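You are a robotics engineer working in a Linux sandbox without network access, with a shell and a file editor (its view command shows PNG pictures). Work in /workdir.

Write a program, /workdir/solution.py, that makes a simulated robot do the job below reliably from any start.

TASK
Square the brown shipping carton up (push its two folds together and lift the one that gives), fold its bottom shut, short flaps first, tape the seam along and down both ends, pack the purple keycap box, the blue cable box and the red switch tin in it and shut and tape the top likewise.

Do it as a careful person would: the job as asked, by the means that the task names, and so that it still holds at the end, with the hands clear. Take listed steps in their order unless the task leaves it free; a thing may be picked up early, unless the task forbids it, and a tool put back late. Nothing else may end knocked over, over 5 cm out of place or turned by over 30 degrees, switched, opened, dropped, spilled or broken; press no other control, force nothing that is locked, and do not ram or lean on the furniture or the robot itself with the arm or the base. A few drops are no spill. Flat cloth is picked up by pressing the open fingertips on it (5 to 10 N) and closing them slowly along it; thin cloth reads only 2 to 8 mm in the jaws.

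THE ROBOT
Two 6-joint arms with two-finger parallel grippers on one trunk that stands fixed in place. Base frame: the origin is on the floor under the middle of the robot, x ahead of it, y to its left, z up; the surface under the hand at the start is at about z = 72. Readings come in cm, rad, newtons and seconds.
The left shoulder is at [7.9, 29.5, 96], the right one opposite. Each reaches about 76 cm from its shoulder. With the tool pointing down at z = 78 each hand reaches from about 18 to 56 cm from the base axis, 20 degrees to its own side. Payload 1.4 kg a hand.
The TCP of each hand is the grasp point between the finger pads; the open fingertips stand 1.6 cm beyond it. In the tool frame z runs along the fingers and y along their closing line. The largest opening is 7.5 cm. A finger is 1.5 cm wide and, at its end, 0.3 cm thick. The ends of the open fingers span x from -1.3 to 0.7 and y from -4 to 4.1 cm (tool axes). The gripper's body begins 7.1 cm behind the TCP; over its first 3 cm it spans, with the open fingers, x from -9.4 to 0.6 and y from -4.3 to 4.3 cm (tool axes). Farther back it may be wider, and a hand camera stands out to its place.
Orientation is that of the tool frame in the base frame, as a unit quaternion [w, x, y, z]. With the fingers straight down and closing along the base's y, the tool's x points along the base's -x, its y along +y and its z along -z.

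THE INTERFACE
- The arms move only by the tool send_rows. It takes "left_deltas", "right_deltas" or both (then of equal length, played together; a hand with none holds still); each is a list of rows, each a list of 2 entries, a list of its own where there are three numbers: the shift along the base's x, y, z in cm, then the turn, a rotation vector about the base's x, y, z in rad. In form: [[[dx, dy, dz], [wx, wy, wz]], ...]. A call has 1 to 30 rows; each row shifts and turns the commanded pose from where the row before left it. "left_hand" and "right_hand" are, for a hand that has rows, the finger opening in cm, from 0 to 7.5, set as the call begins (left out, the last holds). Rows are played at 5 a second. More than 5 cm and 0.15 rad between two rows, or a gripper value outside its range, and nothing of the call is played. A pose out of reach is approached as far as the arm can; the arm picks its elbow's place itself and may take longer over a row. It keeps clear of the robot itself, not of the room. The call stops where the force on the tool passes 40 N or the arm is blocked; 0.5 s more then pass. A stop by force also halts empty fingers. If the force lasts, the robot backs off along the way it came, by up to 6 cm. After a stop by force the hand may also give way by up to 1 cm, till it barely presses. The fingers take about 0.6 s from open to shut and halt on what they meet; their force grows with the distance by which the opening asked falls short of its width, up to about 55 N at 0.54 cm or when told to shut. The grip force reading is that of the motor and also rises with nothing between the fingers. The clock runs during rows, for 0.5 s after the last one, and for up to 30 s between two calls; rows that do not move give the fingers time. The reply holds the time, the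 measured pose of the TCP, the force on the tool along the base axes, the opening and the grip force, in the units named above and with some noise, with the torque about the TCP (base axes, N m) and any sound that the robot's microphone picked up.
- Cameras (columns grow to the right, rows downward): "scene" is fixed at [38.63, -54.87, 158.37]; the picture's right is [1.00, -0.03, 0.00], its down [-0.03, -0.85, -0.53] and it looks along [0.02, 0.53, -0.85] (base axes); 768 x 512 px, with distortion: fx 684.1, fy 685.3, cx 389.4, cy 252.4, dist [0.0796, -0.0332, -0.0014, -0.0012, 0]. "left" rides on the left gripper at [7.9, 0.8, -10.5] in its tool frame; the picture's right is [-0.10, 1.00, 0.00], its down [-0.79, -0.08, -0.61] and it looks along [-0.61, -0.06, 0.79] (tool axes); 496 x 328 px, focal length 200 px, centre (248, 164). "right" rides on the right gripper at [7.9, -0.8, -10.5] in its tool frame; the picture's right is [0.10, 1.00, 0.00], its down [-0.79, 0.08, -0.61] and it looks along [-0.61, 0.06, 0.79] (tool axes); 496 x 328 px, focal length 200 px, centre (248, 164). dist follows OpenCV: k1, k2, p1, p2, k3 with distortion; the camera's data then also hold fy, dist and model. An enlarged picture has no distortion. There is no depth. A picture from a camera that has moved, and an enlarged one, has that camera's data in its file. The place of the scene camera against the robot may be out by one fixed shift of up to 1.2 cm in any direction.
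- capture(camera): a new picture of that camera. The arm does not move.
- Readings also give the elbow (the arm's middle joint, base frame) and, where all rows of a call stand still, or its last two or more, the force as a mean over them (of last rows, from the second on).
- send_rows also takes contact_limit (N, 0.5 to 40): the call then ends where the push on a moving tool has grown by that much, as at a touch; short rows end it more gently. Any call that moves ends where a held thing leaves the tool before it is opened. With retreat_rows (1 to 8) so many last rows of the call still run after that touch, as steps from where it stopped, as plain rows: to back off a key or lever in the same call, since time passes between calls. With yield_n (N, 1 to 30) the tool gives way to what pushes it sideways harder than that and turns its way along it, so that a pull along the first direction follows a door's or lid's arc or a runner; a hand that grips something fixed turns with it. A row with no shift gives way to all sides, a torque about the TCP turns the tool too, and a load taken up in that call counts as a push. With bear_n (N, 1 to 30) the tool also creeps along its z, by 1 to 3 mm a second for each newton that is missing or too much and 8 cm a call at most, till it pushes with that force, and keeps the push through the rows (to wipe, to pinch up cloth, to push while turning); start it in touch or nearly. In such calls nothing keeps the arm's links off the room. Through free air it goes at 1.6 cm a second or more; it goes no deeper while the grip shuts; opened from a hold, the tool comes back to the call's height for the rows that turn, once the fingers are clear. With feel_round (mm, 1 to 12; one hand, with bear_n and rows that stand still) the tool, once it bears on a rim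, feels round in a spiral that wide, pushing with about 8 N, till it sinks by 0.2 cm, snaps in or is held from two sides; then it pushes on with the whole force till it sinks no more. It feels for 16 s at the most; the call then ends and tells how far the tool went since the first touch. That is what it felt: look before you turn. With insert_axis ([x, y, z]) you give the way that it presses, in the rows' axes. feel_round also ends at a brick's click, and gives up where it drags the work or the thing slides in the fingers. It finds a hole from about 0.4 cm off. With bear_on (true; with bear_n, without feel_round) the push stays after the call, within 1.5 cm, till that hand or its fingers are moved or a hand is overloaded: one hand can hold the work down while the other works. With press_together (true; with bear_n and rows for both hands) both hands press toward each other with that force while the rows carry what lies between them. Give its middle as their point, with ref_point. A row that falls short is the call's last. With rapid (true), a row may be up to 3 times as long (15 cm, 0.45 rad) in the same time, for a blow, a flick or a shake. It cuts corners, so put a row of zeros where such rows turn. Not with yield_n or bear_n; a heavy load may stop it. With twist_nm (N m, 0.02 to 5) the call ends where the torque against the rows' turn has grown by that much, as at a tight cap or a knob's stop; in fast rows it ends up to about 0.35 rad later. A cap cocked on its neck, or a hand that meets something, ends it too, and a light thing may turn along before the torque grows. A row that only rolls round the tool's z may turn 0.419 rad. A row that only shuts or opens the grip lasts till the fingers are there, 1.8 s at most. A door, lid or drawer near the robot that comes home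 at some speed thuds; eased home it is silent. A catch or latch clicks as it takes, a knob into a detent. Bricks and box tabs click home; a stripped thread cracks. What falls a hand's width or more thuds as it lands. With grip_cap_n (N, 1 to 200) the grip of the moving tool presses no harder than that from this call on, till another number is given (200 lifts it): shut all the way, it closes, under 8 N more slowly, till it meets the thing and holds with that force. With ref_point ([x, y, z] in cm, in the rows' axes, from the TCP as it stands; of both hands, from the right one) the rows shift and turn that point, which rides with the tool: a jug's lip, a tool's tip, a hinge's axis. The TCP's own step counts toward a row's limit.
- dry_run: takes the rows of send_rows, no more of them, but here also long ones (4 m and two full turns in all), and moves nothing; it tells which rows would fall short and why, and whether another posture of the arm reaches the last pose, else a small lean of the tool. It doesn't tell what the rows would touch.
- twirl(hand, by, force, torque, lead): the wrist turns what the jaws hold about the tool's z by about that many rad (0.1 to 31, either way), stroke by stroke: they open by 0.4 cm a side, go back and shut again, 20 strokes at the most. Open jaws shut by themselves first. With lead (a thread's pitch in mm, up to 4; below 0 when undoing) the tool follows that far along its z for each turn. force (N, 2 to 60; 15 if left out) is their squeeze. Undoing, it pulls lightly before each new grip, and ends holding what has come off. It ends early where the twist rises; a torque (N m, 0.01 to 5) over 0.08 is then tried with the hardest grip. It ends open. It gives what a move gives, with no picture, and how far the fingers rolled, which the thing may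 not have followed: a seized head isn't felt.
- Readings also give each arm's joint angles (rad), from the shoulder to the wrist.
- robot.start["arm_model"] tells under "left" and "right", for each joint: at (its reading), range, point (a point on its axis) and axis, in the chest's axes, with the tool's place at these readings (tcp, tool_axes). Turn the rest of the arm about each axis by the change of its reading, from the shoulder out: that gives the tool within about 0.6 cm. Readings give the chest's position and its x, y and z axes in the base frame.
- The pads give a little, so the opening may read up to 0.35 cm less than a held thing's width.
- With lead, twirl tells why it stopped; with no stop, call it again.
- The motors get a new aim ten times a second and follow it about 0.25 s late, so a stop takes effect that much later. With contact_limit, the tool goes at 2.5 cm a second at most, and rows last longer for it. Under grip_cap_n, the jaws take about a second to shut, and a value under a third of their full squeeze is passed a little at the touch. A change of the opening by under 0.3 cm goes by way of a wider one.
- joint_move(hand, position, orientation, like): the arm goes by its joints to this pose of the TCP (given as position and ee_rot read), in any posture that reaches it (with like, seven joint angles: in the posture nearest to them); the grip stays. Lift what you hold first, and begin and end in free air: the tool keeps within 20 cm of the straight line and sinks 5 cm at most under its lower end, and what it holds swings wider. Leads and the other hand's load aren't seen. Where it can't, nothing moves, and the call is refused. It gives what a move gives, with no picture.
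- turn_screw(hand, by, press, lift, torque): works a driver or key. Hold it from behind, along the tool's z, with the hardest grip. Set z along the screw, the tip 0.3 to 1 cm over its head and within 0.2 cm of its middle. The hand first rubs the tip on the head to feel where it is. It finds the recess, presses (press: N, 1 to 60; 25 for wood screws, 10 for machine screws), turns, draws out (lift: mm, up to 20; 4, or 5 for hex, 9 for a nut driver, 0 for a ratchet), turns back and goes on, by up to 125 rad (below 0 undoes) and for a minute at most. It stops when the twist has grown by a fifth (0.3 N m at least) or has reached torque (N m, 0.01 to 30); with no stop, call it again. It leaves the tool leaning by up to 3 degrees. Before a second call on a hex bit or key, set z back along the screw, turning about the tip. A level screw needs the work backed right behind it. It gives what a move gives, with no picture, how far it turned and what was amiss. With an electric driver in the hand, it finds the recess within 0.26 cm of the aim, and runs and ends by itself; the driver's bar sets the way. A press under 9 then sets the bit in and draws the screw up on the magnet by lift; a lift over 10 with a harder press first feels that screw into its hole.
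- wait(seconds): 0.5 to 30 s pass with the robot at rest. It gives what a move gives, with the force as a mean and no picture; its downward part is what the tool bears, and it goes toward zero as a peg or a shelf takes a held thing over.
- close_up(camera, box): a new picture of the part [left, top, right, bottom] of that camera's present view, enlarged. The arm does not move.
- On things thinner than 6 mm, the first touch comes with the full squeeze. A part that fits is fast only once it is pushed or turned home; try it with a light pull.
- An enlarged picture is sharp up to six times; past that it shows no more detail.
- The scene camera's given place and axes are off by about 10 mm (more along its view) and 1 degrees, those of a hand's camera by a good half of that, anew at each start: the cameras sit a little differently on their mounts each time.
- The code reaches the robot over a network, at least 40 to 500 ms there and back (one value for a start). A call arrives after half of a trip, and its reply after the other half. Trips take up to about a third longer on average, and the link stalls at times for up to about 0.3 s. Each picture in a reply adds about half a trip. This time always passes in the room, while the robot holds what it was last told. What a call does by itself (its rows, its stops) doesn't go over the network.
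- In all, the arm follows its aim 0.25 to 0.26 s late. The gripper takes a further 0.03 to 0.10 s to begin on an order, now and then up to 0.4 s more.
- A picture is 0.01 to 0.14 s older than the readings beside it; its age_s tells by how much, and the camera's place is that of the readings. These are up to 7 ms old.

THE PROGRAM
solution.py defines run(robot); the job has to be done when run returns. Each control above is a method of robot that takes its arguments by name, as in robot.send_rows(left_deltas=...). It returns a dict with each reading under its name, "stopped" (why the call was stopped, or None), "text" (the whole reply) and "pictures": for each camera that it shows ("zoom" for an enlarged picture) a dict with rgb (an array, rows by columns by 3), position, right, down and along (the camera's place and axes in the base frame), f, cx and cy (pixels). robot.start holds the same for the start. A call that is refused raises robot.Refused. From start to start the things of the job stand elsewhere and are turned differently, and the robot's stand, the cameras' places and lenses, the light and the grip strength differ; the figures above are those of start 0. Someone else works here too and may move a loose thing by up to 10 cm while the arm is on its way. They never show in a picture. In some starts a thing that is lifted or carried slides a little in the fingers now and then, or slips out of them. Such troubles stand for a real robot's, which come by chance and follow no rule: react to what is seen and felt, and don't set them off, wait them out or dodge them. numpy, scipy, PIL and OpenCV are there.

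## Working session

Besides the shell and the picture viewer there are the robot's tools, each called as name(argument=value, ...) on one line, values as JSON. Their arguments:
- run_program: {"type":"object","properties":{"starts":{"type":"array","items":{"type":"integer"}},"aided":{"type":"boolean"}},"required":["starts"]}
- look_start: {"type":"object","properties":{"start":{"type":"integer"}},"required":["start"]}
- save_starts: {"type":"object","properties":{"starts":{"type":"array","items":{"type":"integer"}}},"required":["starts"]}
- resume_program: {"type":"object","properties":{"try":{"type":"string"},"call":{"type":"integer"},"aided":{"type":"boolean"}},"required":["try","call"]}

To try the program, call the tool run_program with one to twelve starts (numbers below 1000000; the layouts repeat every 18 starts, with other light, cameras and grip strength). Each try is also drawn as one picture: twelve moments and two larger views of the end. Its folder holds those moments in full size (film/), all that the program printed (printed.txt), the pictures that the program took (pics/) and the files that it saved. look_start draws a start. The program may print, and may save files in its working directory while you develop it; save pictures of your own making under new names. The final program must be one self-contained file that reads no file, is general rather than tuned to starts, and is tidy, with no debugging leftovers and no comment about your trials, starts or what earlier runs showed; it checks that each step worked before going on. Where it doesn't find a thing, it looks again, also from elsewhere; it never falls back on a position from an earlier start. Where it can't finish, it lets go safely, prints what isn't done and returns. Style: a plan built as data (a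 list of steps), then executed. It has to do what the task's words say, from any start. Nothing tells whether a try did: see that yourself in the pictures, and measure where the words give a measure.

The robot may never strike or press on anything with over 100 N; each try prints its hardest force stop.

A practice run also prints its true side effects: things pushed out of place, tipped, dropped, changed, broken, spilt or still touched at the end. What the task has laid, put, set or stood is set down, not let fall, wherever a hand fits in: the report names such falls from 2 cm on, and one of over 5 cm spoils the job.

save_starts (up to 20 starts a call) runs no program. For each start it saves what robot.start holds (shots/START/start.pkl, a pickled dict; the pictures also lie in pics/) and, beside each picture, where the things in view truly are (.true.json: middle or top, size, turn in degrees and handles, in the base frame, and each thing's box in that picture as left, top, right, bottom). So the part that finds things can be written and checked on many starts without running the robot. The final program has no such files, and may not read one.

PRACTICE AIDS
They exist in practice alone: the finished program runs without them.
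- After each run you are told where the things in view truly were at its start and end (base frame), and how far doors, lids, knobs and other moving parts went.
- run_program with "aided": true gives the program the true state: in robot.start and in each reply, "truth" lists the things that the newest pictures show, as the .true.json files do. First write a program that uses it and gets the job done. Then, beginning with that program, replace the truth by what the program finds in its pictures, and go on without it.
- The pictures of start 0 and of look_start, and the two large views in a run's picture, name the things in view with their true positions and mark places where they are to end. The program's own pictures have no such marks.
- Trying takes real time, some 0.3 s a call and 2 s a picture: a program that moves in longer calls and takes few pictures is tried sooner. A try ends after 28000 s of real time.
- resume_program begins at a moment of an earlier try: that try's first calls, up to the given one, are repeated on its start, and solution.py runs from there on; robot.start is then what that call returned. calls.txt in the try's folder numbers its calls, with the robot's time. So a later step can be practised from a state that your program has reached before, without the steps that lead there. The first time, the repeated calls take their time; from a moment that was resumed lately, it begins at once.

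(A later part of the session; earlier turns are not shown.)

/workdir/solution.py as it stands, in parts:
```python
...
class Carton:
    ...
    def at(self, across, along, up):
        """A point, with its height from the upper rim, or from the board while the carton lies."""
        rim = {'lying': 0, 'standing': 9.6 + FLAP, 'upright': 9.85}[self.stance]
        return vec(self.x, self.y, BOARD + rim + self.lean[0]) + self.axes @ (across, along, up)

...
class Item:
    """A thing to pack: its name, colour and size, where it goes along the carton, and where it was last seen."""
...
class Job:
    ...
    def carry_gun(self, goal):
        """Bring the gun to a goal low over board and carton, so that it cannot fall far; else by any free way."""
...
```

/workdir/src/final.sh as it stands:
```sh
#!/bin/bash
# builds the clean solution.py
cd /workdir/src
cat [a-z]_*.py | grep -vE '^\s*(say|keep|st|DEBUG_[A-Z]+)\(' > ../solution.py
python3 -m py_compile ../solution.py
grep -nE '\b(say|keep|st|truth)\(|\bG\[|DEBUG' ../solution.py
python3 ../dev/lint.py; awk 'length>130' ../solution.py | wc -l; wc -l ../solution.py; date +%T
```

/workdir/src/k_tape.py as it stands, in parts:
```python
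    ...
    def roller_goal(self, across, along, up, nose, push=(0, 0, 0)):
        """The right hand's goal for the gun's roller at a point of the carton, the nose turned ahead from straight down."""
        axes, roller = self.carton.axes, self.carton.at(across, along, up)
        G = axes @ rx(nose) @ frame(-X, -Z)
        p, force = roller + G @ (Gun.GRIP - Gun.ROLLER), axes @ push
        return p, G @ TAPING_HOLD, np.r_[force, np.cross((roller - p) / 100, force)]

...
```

```bash
cd /workdir && md5sum solution.py tmp/solution_090.py && wc -l solution.py && diff -rq src tmp/src_089; grep -n -i -E "open\(|pickle|truth|debug|trial|start [0-9]|imwrite|\.save" solution.py | head -20
```

```text
20580bc610cbcf3337c0f7e10d8658b5  solution.py
20580bc610cbcf3337c0f7e10d8658b5  tmp/solution_090.py
2167 solution.py
Files src/a_geom.py and tmp/src_089/a_geom.py differ
Only in src: final.sh
Files src/k_tape.py and tmp/src_089/k_tape.py differ
Only in src: log.txt
Only in src: mk.sh
Only in src: state_0.pkl
Only in src: state_1.pkl
Only in src: t5.py
Only in src: v001_blue.jpg
Only in src: v002_blue.jpg
Only in src: v003_blue.jpg
Only in src: v004_blue.jpg
Only in src: v005_survey.jpg
Only in src: v006_survey.jpg
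Only in src: v007_survey.jpg
Only in src: v008_survey.jpg
Only in src: v009_fail58.jpg
Only in src: v010_fail58.jpg
Only in src: v011_fail58.jpg
Only in src: v012_fail75.jpg
Only in src: v013_fail75.jpg
Only in src: v014_fail75.jpg
Only in src: v015_fail92.jpg
Only in src: v016_fail92.jpg
Only in src: v017_fail92.jpg
Only in src: v018_fail.jpg
Only in src: v019_fail.jpg
Only in src: v020_fail.jpg
1599:        def break_open():
1619:            break_open()
```

```bash
cd /workdir && cat src/k_tape.py | head -330
```

```text
    # ---- taping

    def taping_place(self):
        """Where the carton's seam can be run along with the gun while the other hand holds it."""
        return 45.2, max(-16, self.gun.y + 27), 45

    def roller_goal(self, across, along, up, nose, push=(0, 0, 0)):
        """The right hand's goal for the gun's roller at a point of the carton, the nose turned ahead from straight down."""
        axes, roller = self.carton.axes, self.carton.at(across, along, up)
        G = axes @ rx(nose) @ frame(-X, -Z)
        p, force = roller + G @ (Gun.GRIP - Gun.ROLLER), axes @ push
        return p, G @ TAPING_HOLD, np.r_[force, np.cross((roller - p) / 100, force)]

    def roller(self):
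        p, R = self.right.pose
        return p + R @ TAPING_HOLD.T @ (Gun.ROLLER - Gun.GRIP)

    def hold_shut(self):
        """Press both long flaps down with the left hand's fingers astride the seam."""
        body, arm = self.body, self.left

        def fingers(up, force=0):
            far, near = sin(self.carton.flaps[SIDES])
            middle = self.carton.at((near - far) * FLAP / 2 * ramp(up, 1, 4), 6.5, up)
            return tip(middle, self.carton.axes @ ry(-5) @ rx(-40) @ rz(-90) @ DOWN, -Z * force)

        def press(up, gap, force):
            body.move({arm: fingers(up, force)}, {arm: gap}, step=.6)
            say(up, self.carton.local(arm.tip), arm.felt(arm.tip), truth())
            return self.carton.local(arm.tip)[2]
        self.approach(lambda: self.see_carton((0, 4, 0, 4)), lambda: {arm: fingers(9)}, 7.5)
        body.move({arm: fingers(7)})
        body.settle(arm)
        press(4, 7.5, 3)
        spring = press(2, 7.5, 9) - press(.8, 7.5, 12)
        if spring < .45 and self.carton.flaps[SIDES].max() < 45:
            body.move({arm: [fingers(4), fingers(9)]}, step=1)
            raise Trouble('a finger missed its long flap')
        if press(.3, 4, 10) > 1.5:
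            raise Trouble('the long flaps did not shut')
        self.carton = self.carton.bent(ENDS + SIDES, 90)

    def take_gun(self):
        self.grasp_gun(TAPING_HOLD)
        self.body.move({self.right: self.right.by(Z * 1.5)}, step=1.5)
        self.check_grip(self.right, 2.1, Gun.name)

    def off_seam(self, along, up):
        """How far beyond the seam the left hand sees the roller, which hovers at this place; zero if it is not in view."""
        picture, offsets = self.eyes.hand(self.left), np.arange(-8, 8.01, .1)

        def profile(image, alongs, ups):
            points = [[self.carton.at(across, a, u) for across in offsets] for a in alongs for u in ups]
            return picture.sample(image, picture.project(np.array(points))).mean(0)

        def band(values, width):
            return uniform_filter1d(values, int(width * 5) * 2 + 1)
        light = band(profile(picture.light, np.arange(along + 3.5, 10, .3), [CARD]), .2)
        warm = profile(cv2.split(picture.chroma)[0], np.arange(7.5, 10, .3), [CARD])
        slit, old_strip = np.minimum(np.roll(light, 4), np.roll(light, -4)) - light, band(warm, 4.8) - band(warm, 7.2)
        seam = np.where(np.abs(offsets) < 2, slit + old_strip, 0)
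        roller = band(profile((picture.tones['orange'] - .5) * picture.free, [along], up + vec(0, .5, 1)), 4.8)
        say('seam %.1f (%.2f) roller %.1f (%.2f)' % (offsets[seam.argmax()], seam.max(), offsets[roller > roller.max() - .01].mean(), roller.max())); keep('aim', picture)
        if roller.max() < .08 or seam.max() < .04:
            return 0
        return offsets[roller > roller.max() - .01].mean() - offsets[seam.argmax()]

    def tape(self):
        """Run one strip up the right end, along the seam and down the left end, and pull it off the roll."""
        body, left, right, carton = self.body, self.left, self.right, self.carton
        across = 0

        def roll(along, up, nose, push_along=0, push_up=0, gain=.5):
            nonlocal across
            body.move({right: self.roller_goal(across, along, up, nose, (0, push_along, push_up))}, step=.7)
            at = carton.local(self.roller())
            across = np.clip(across - gain * at[0], -1.5, 1.5)
            say('%.1f %.1f %d' % (along, up, nose), at, (right.felt(self.roller()) @ carton.axes).round(), *re.findall(r'rip|snap', G['r']['text'].partition('heard:')[2].split('\n')[0]))
            return at[1:]
        self.carry_gun(self.roller_goal(0, -15.5, -6.3, 15))
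        if self.gun_has_slid():
            raise Trouble('the tape gun has slid in the fingers')
        roll(-14, -6.3, 15, gain=1)
        wall = roll(-11.8, -6.3, 15, 5.5)[0]
        for aim in -4.3, -2.3, -.4, .4, 1, 1.5, 2:
            up = roll(wall, aim, 15, 5.5 if aim < 0 else 4)[1]
            if up > -.3:
                break
        roll(wall - .6, up + 1, 15)
        roll(wall - .3, 3.4, 15)
        aim = edge = wall + 1.9
        for _ in range(3):
            along = roll(aim, 3.2, 15)[0]
            if abs(along - edge) < .4:
                break
            aim += (edge - along) * .7
        up = roll(aim - .3, 1.4, 15, 0, -6)[1]
        if up < -.3:
            roll(wall - 3, 1, 15)
            roll(wall - 6, 5, -25)
            raise Trouble('the roller did not get onto the top')
        for along in np.linspace(edge + 1, .5, 6):
            up = roll(along, up, 15, .5, -7)[1]
        say(truth()); keep('mid', self.eyes.scene(carton.centre), self.eyes.hand(left), self.eyes.hand(right))
        R = rz(-90) @ ry(-70) @ rz(40) @ DOWN
        body.move({left: [left.by(carton.axes @ shift) for shift in ((0, 2, 3), (12, 2, 6))]})
        self.go(left, tip(carton.at(10, 2, 4), R), 0)
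        body.move({left: tip(carton.at(5.3, 2, 2), R)})
        body.settle(left)
        body.move({left: tip(carton.at(5.3, 2, .5), R, -Z * 12)}, step=1)
        st(left); keep('held', self.eyes.scene(carton.centre), self.eyes.hand(left))
        for along, nose in (3, 0), (5, -25), (7, -52):
            up = roll(along, up, nose, 0, -6)[1]
        for aim in np.arange(8.8, 14, .8):
            top = up
            along, up = roll(aim, top, nose, 0, -5)
            if up < top - .8:
                break
        for down in 2.8, 3.4, 4:
            roll(13.6, up + .3, nose)
            roll(13.2, top - down, nose)
            wall, up = roll(11.6, top - down, nose, -3.5)
            if up < top - 2.3:
                break
        for down in 4.4, 6, 7.4:
            roll(wall, top - down, nose, -4, -1.5)
        roll(wall + 2, top - 7, nose)
        say(truth()); keep('end', self.eyes.scene(carton.centre), self.eyes.hand(right))
        roll(15, 0, -45)
        roll(14, 7, -20)
        body.move({left: [left.by(Z * 3), left.by(vec(0, 15, 8))]})

    def seal(self):
        """Tape the flaps shut and look whether the strip lies on the seam and on both ends."""
        self.turn_gun()
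        self.have_at(self.taping_place())
        self.take_gun()
        self.hold_shut()
        self.tape()
        self.put_gun()
        self.stand_back()
        self.see_carton(3)
        if not (self.taped(self.left, (0, 1, .9)) and self.taped(self.right, (-.7, -.7, .7))):
            raise Trouble('the strip does not cover the seam and both ends')

    def taped(self, arm, side):
        """Whether a hand's camera, looking from a side, sees tape on its half of the seam and down its end."""
        carton = self.carton
        picture = self.look_from(arm, carton.at(0, 10.5 * arm.sign, -3), carton.axes @ unit(side) * 22)
        self.go(arm, arm.away)
        line = [(along, CARD) for along in (1, 3, 5, 7, 9)] + [(10.5, -down) for down in (1.5, 2.5, 3.7)]
        points = [[carton.at(across, along * arm.sign, up) for across in (0, -5.3, 5.3)] for along, up in line]
        pixels = picture.project(np.array(points))
        warm = np.where(picture.sample(picture.free, pixels) > .9, picture.sample(cv2.split(picture.chroma)[0], pixels), np.nan)
        contrast = warm[:, 0] - np.fmin(warm[:, 1], warm[:, 2])
        say('taped', arm.name, contrast * 10); keep('tape', picture)
        return (contrast > .2).sum() > 4 and not (contrast < .2).any()
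```

```bash
cd /workdir && ls dev; ls /tmp/*.py | tail -30; grep -n -A42 -m1 -- '^.*-14.0 -6.3' runs/089_start243/log.txt | cut -c1-260
```

```text
M.py
cal0.py
cal1.py
camu.py
checks.py
e1.py
e10.py
e11.py
e12.py
e13.py
e14.py
e15.py
e2.py
e3.py
e4.py
e5.py
e6.py
e7.py
e8.py
e9.py
ends.py
kin0.py
lib.py
lint.py
mk.sh
p.py
room.py
s1.py
s2.py
sh.py
sheet.py
t.py
t2.py
tp.py
vis.py
/tmp/a.py
/tmp/b.py
/tmp/b2.py
/tmp/e.py
/tmp/ends.py
/tmp/m.py
/tmp/p.py
/tmp/q.py
/tmp/sh.py
/tmp/tp.py
97:#337 -14.0 -6.3 15 [ -0.2 -13.6  -6.8] [ 1. -0.  0.]
98-#338 -11.8 -6.3 15 [ -0.2 -11.7  -6.7] [ 3.  6. -1.]
99-#339 -11.7 -4.3 15 [ -0.  -11.7  -5. ] [1. 6. 0.]
100-#340 -11.7 -2.3 15 [  0.  -11.7  -3. ] [1. 6. 0.] rip
101-#341 -11.7 -0.4 15 [  0.  -11.7  -1.1] [ 1.  6. -0.] rip
102-#342 -11.7 0.4 15 [  0.1 -11.8  -0.2] [ 1.  5. -0.]
103-#343 -12.3 0.8 15 [  0.  -12.2   0.9] [ 1.  0. -0.]
104-#344 -12.0 3.4 15 [  0.2 -12.1   3.5] [ 0.  1. -1.]
105-#345 -9.8 3.2 15 [-0.1 -9.5  2.7] [ 2. -0.  0.]
106-#346 -10.1 1.4 15 [ 0.  -9.7  1.6] [ 1. -0. -6.] rip
107-#347 -8.8 1.6 15 [ 0.1 -9.2  1.6] [ 2.  1. -8.]
108-#348 -7.0 1.6 15 [-0.  -7.4  1.6] [ 2.  1. -8.] rip
109-#349 -5.1 1.6 15 [-0.  -5.5  1.6] [ 2.  1. -7.] rip
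110-#350 -3.2 1.6 15 [ 0.1 -3.5  1.6] [ 1.  1. -8.] rip
111-#351 -1.4 1.6 15 [ 0.  -1.6  1.6] [ 2.  1. -8.] rip
112-#352 0.5 1.6 15 [-0.   0.2  1.6] [ 2.  1. -8.] rip
113-#352 T [ 46.2 -16.2  85.3] 45 t90 w90 b 90 90 90 90 t 0? 1 0 0
114-#360  l [47.4 -9.2 90.7] err [-0.7  0.3 -0.5] [ 0.  2. -0.] felt [  0.9  -0.4 -10.4] gap 0.0
115-#363 3.0 1.6 0 [-0.   2.2  1.6] [ 2.  1. -7.] rip
116-#364 5.0 1.6 -25 [-0.3  4.9  1.4] [-1.  1. -4.] rip
117-#365 7.0 1.4 -52 [-0.4  6.6  1. ] [-1.  1. -5.] rip
118-#366 8.8 1.0 -52 [-0.4  8.   1. ] [ 0.  1. -5.] rip
119-#367 9.6 1.0 -52 [-0.2  8.7  1. ] [-0.  2. -5.]
120-#368 10.4 1.0 -52 [-0.1  9.5  1. ] [-0.  2. -5.] rip
121-#369 11.2 1.0 -52 [ 0.1 10.4  1. ] [-1.  2. -5.]
122-#370 12.0 1.0 -52 [-0.3 12.9 -1.5] [ 1. -1. -2.]
123-#371 13.6 -1.2 -52 [ 0.7 13.9 -1.7] [-0.  1.  1.]
124-#372 13.2 -1.8 -52 [ 0.3 13.4 -2. ] [ 1. -1. -1.]
125-#373 11.6 -1.8 -52 [ 0.3 12.  -1.6] [ 4. -7. -3.] rip
126-#374 12.0 -3.4 -52 [ 0.1 12.1 -3.8] [-1. -3. -1.] rip
127-#375 12.0 -5.0 -52 [-0.1 12.1 -5.3] [ 0. -4. -2.] rip
128-#376 12.0 -6.4 -52 [-0.1 12.  -6.8] [ 1. -5. -2.]
129-#377 14.0 -6.0 -52 [ 0.  14.  -6.2] [-1.  1. -0.]
130-#377 T [ 46.2 -16.3  85.3] 45 t90 w90 b 90 90 90 90 t 0? 1 0 0
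131-#380 15.0 0.0 -45 [ 0.3 15.2 -0.3] [ 0. -1. -2.]
132-  [381] heard: snap
133-#381 14.0 7.0 -20 [ 0.4 14.4  6.9] [-2.  1.  1.] snap
134-#382 low way [39, 39, 30, 24, 22, 21, 20, 18, 16, 14, 13, 12, 9, 8]
135-#392 see [ 46.  -16.3  85.5] 45 w90 [91. 89. 89. 81.] 0.98 216 T? [ 46.2 -16.3  85.3] 45 t90 w90? b 90? 90? 90? 90? t 0? 1? 0? 0
136-#395 taped left [7.3 7.5 7.7 7.7 7.8 6.4 6.1 6.2]
137-#399 taped right [8.3 8.1 7.8 7.6 7.1 5.4 5.  4.7]
138-#399 SAVED 12 20s
139-#399 STEP 13 turn the carton over
```

```bash
cd /workdir && for s in 112 116 117; do echo == $s; cat runs/090_start$s/printed.txt | cut -c1-200 | head -20; done; cat src/m_plan.py
```

```text
== 112
Could not tape the bottom: the strip does not cover the seam and both ends
Could not tape the bottom: the strip does not cover the seam and both ends
Could not tape the bottom: stopped in row 3 (right hand): the held thing left the tool; the commanded pose is now the measured one
Could not pack the blue cable box: stopped in row 6 (left hand): the held thing left the tool; the commanded pose is now the measured one
The carton is packed and taped.
== 116
Could not tape the bottom: stopped in row 3 (right hand): the held thing left the tool; the commanded pose is now the measured one
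Could not tape the bottom: the strip does not cover the seam and both ends
The carton is packed and taped.
== 117
Could not tape the bottom: the strip does not cover the seam and both ends
Could not pack the purple keycap box: no way to take the purple keycap box
The carton is packed and taped.
    # ---- after a step has failed

    def let_go(self):
        """Take the push off both hands, back them out of the work and lay down what they hold."""
        body = self.body
        with suppress(Trouble):
            body.move({arm: arm.pose for arm in body.arms})
        for arm in body.arms:
            if arm.gap < 1.2:
                arm.load = None
            if self.body.room(arm, arm.q, self.obstacles()) < 2:
                if arm.gap < 3 and not arm.load:
                    body.grip(arm, 4)
                with suppress(Trouble):
                    body.move({arm: self.way_out(arm)}, step=1.5)
        if self.right.load:
            self.put_gun()
        elif self.gun_hold or self.gun.fallen:
            self.gun, self.gun_hold = Gun(self.gun.x, self.gun.y, self.gun.turn, fallen=True), None
        if self.left.load:
            self.put_down(*self.taken_from)
        self.stand_back()

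    def take_stock(self):
        """Look which of the shapes that the step may have left the carton in it has."""
        if self.carton is None:
            return
        above = vec(*self.carton.centre[:2], BOARD + 12)
        pictures = [self.eyes.scene(above, 90), self.peer(self.left, above)]
        self.stand_back()
        fits = [self.fit_carton(shape, self.silhouette_search(shape, pictures[0]), pictures, 10, 8)
                for shape in (self.carton, *self.shapes)]
        seen, fit = max(fits, key=lambda found: found[1].count * found[1].share ** 3)
        if fit.share > .6:
            self.carton = seen

    def way_out(self, arm):
        """Short steps that take a hand ever farther from what is round it."""
        boxes, way = self.obstacles(BOARD), [arm.want]
        shifts = [unit(shift) * 2 for shift in np.mgrid[-1:2, -1:2, 0:2].reshape(3, -1).T if shift.any()]
        for _ in range(5):
            p, R = way[-1]
            way.append(max(((p + shift, R) for shift in [-R[:, 2] * 2, *shifts]),
                           key=lambda pose: min(self.ease(arm, [pose], boxes, None), 3) - (pose[0] - p) @ R[:, 2] / 3))
        return way[1:]


# ---------------------------------------------------------------- the plan

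def closing(side):
    return [(f'bend the left short flap of the {side} in', Job.crease, LEFT_END),
            (f'bend the right short flap of the {side} in', Job.crease, RIGHT_END),
            (f'fold the short flaps of the {side} shut', Job.fold_ends),
            (f'fold the far long flap of the {side}', Job.fold_side, FAR_SIDE),
            (f'fold the near long flap of the {side}', Job.fold_side, NEAR_SIDE),
            (f'tape the {side}', Job.seal)]


PLAN = [('find the flat carton', Job.calibrate),
        ('find the tape gun and the things to pack', Job.survey),
        ('make room on the board', Job.make_room),
        ('lay the tape gun ready', Job.turn_gun),
        ('square the carton up', Job.square),
        ('stand the carton bottom up', Job.stand),
        ('true the corners', Job.carry_by_ends, FOLD_AT),
        *closing('bottom'),
        ('turn the carton over', Job.turn_over),
        *[(f'pack the {item.name}', Job.pack, item.name) for item in ITEMS],
        *closing('top')]
TIDYING = [('put the tape gun back', Job.return_gun),
           ('take the hands away', Job.stand_back)]


def attempt(job, name, action, *arguments):
    """Do one step, with up to six tries. Tells whether it worked."""
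    job.shapes = [job.carton] if job.carton else []
    for _ in range(6):
        try:
            action(job, *arguments)
            return True
        except Exception as trouble:
            print(f'Could not {name}: {trouble}')
            DEBUG_TROUBLE(job)
        for _ in range(3):
            try:
                job.let_go()
                job.take_stock()
                break
            except Exception as trouble:
                print(f'Could not get clear: {trouble}')
    return False


def run(robot):
    job = Job(robot)
    undone = list(dropwhile(lambda step: attempt(job, *step), PLAN))
    undone += [step for step in TIDYING if not attempt(job, *step)]
    print('Not done: ' + '; '.join(name for name, *_ in undone) if undone else 'The carton is packed and taped.')
```

```bash
cd /workdir && cp src/k_tape.py tmp/k_tape_offseam.py && cp tmp/src_089/k_tape.py src/k_tape.py && cp tmp/src_089/a_geom.py src/a_geom.py && grep -n -B3 -A8 "^TAPING_HOLD" src/*.py | cut -c1-200
```

```text
src/e_job.py-4-FOLD_AT = 44, -10, 2                # x, y and turn of the carton for folding its flaps
src/e_job.py-5-PACK_AT = 38.5, -1, -4              # the same for packing
src/e_job.py-6-OUT_OF_THE_WAY = (43, -8, 0), (42, -16, 10), (46, -2, 0), (36, -12, 0), (35, 5, 0)      # the same to get at an item beside it
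src/e_job.py:7:TAPING_HOLD = ry(-20) @ rz(180) @ DOWN      # the hand in the axes of the gun while it tapes
src/e_job.py-8-ITEMS = (Item('purple keycap box', 'purple', (11.5, 5.2, 3.), -6.),
src/e_job.py-9-         Item('blue cable box', 'blue', (9., 5., 3.6), 6.),
src/e_job.py-10-         Item('red switch tin', 'red', (5.2, 5.2, 4.2), 0.))
src/e_job.py-11-BARE_BOTTOM = .18                   # so much less of the tin's outline is red when it stands on its lid
src/e_job.py-12-
src/e_job.py-13-
src/e_job.py-14-class Job:
src/e_job.py-15-    """What is known of the things, and the steps that work on them."""
```

```bash
cd /workdir && python3 - <<'E'
def rep(f,a,b):
    s=open(f).read(); assert s.count(a)==1,(f,a,s.count(a)); open(f,'w').write(s.replace(a,b))
rep('src/e_job.py',"ITEMS = (Item('purple","SWAY = .35                          # so far the seam gives way to its far side under the hand that holds it shut\nITEMS = (Item('purple")
rep('src/k_tape.py',"        across = 0\n","        across = SWAY\n")
rep('src/k_tape.py',"across = np.clip(across - gain * at[0], -1.5, 1.5)","across = np.clip(across + gain * (SWAY - at[0]), SWAY - 1.5, SWAY + 1.5)")
rep('src/k_tape.py',"self.carry_gun(self.roller_goal(0, -15.5, -6.3, 15))","self.carry_gun(self.roller_goal(across, -15.5, -6.3, 15))")
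E
./final.sh; diff solution.py tmp/solution_090.py; cp solution.py tmp/solution_092.py; md5sum solution.py
```

```text
20580bc610cbcf3337c0f7e10d8658b5  solution.py
bash: ./final.sh: No such file or directory
```

```bash
cd /workdir && cat src/final.sh; cd src && ./final.sh; cd ..; diff solution.py tmp/solution_090.py; cp solution.py tmp/solution_092.py; md5sum solution.py
```

```text
#!/bin/bash
# builds the clean solution.py
cd /workdir/src
cat [a-z]_*.py | grep -vE '^\s*(say|keep|st|DEBUG_[A-Z]+)\(' > ../solution.py
python3 -m py_compile ../solution.py
grep -nE '\b(say|keep|st|truth)\(|\bG\[|DEBUG' ../solution.py
python3 ../dev/lint.py; awk 'length>130' ../solution.py | wc -l; wc -l ../solution.py; date +%T
unused top: ['OUTER']
attrs stored only: set()
0
2168 ../solution.py
17:33:16
978d977
< SWAY = .35                          # so far the seam gives way to its far side under the hand that holds it shut
1867c1866
<         across = SWAY
---
>         across = 0
1873c1872
<             across = np.clip(across + gain * (SWAY - at[0]), SWAY - 1.5, SWAY + 1.5)
---
>             across = np.clip(across - gain * at[0], -1.5, 1.5)
1875c1874
<         self.carry_gun(self.roller_goal(across, -15.5, -6.3, 15))
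---
>         self.carry_gun(self.roller_goal(0, -15.5, -6.3, 15))
7bb1f08faa87ceaae4a644743eeb8505  solution.py
```

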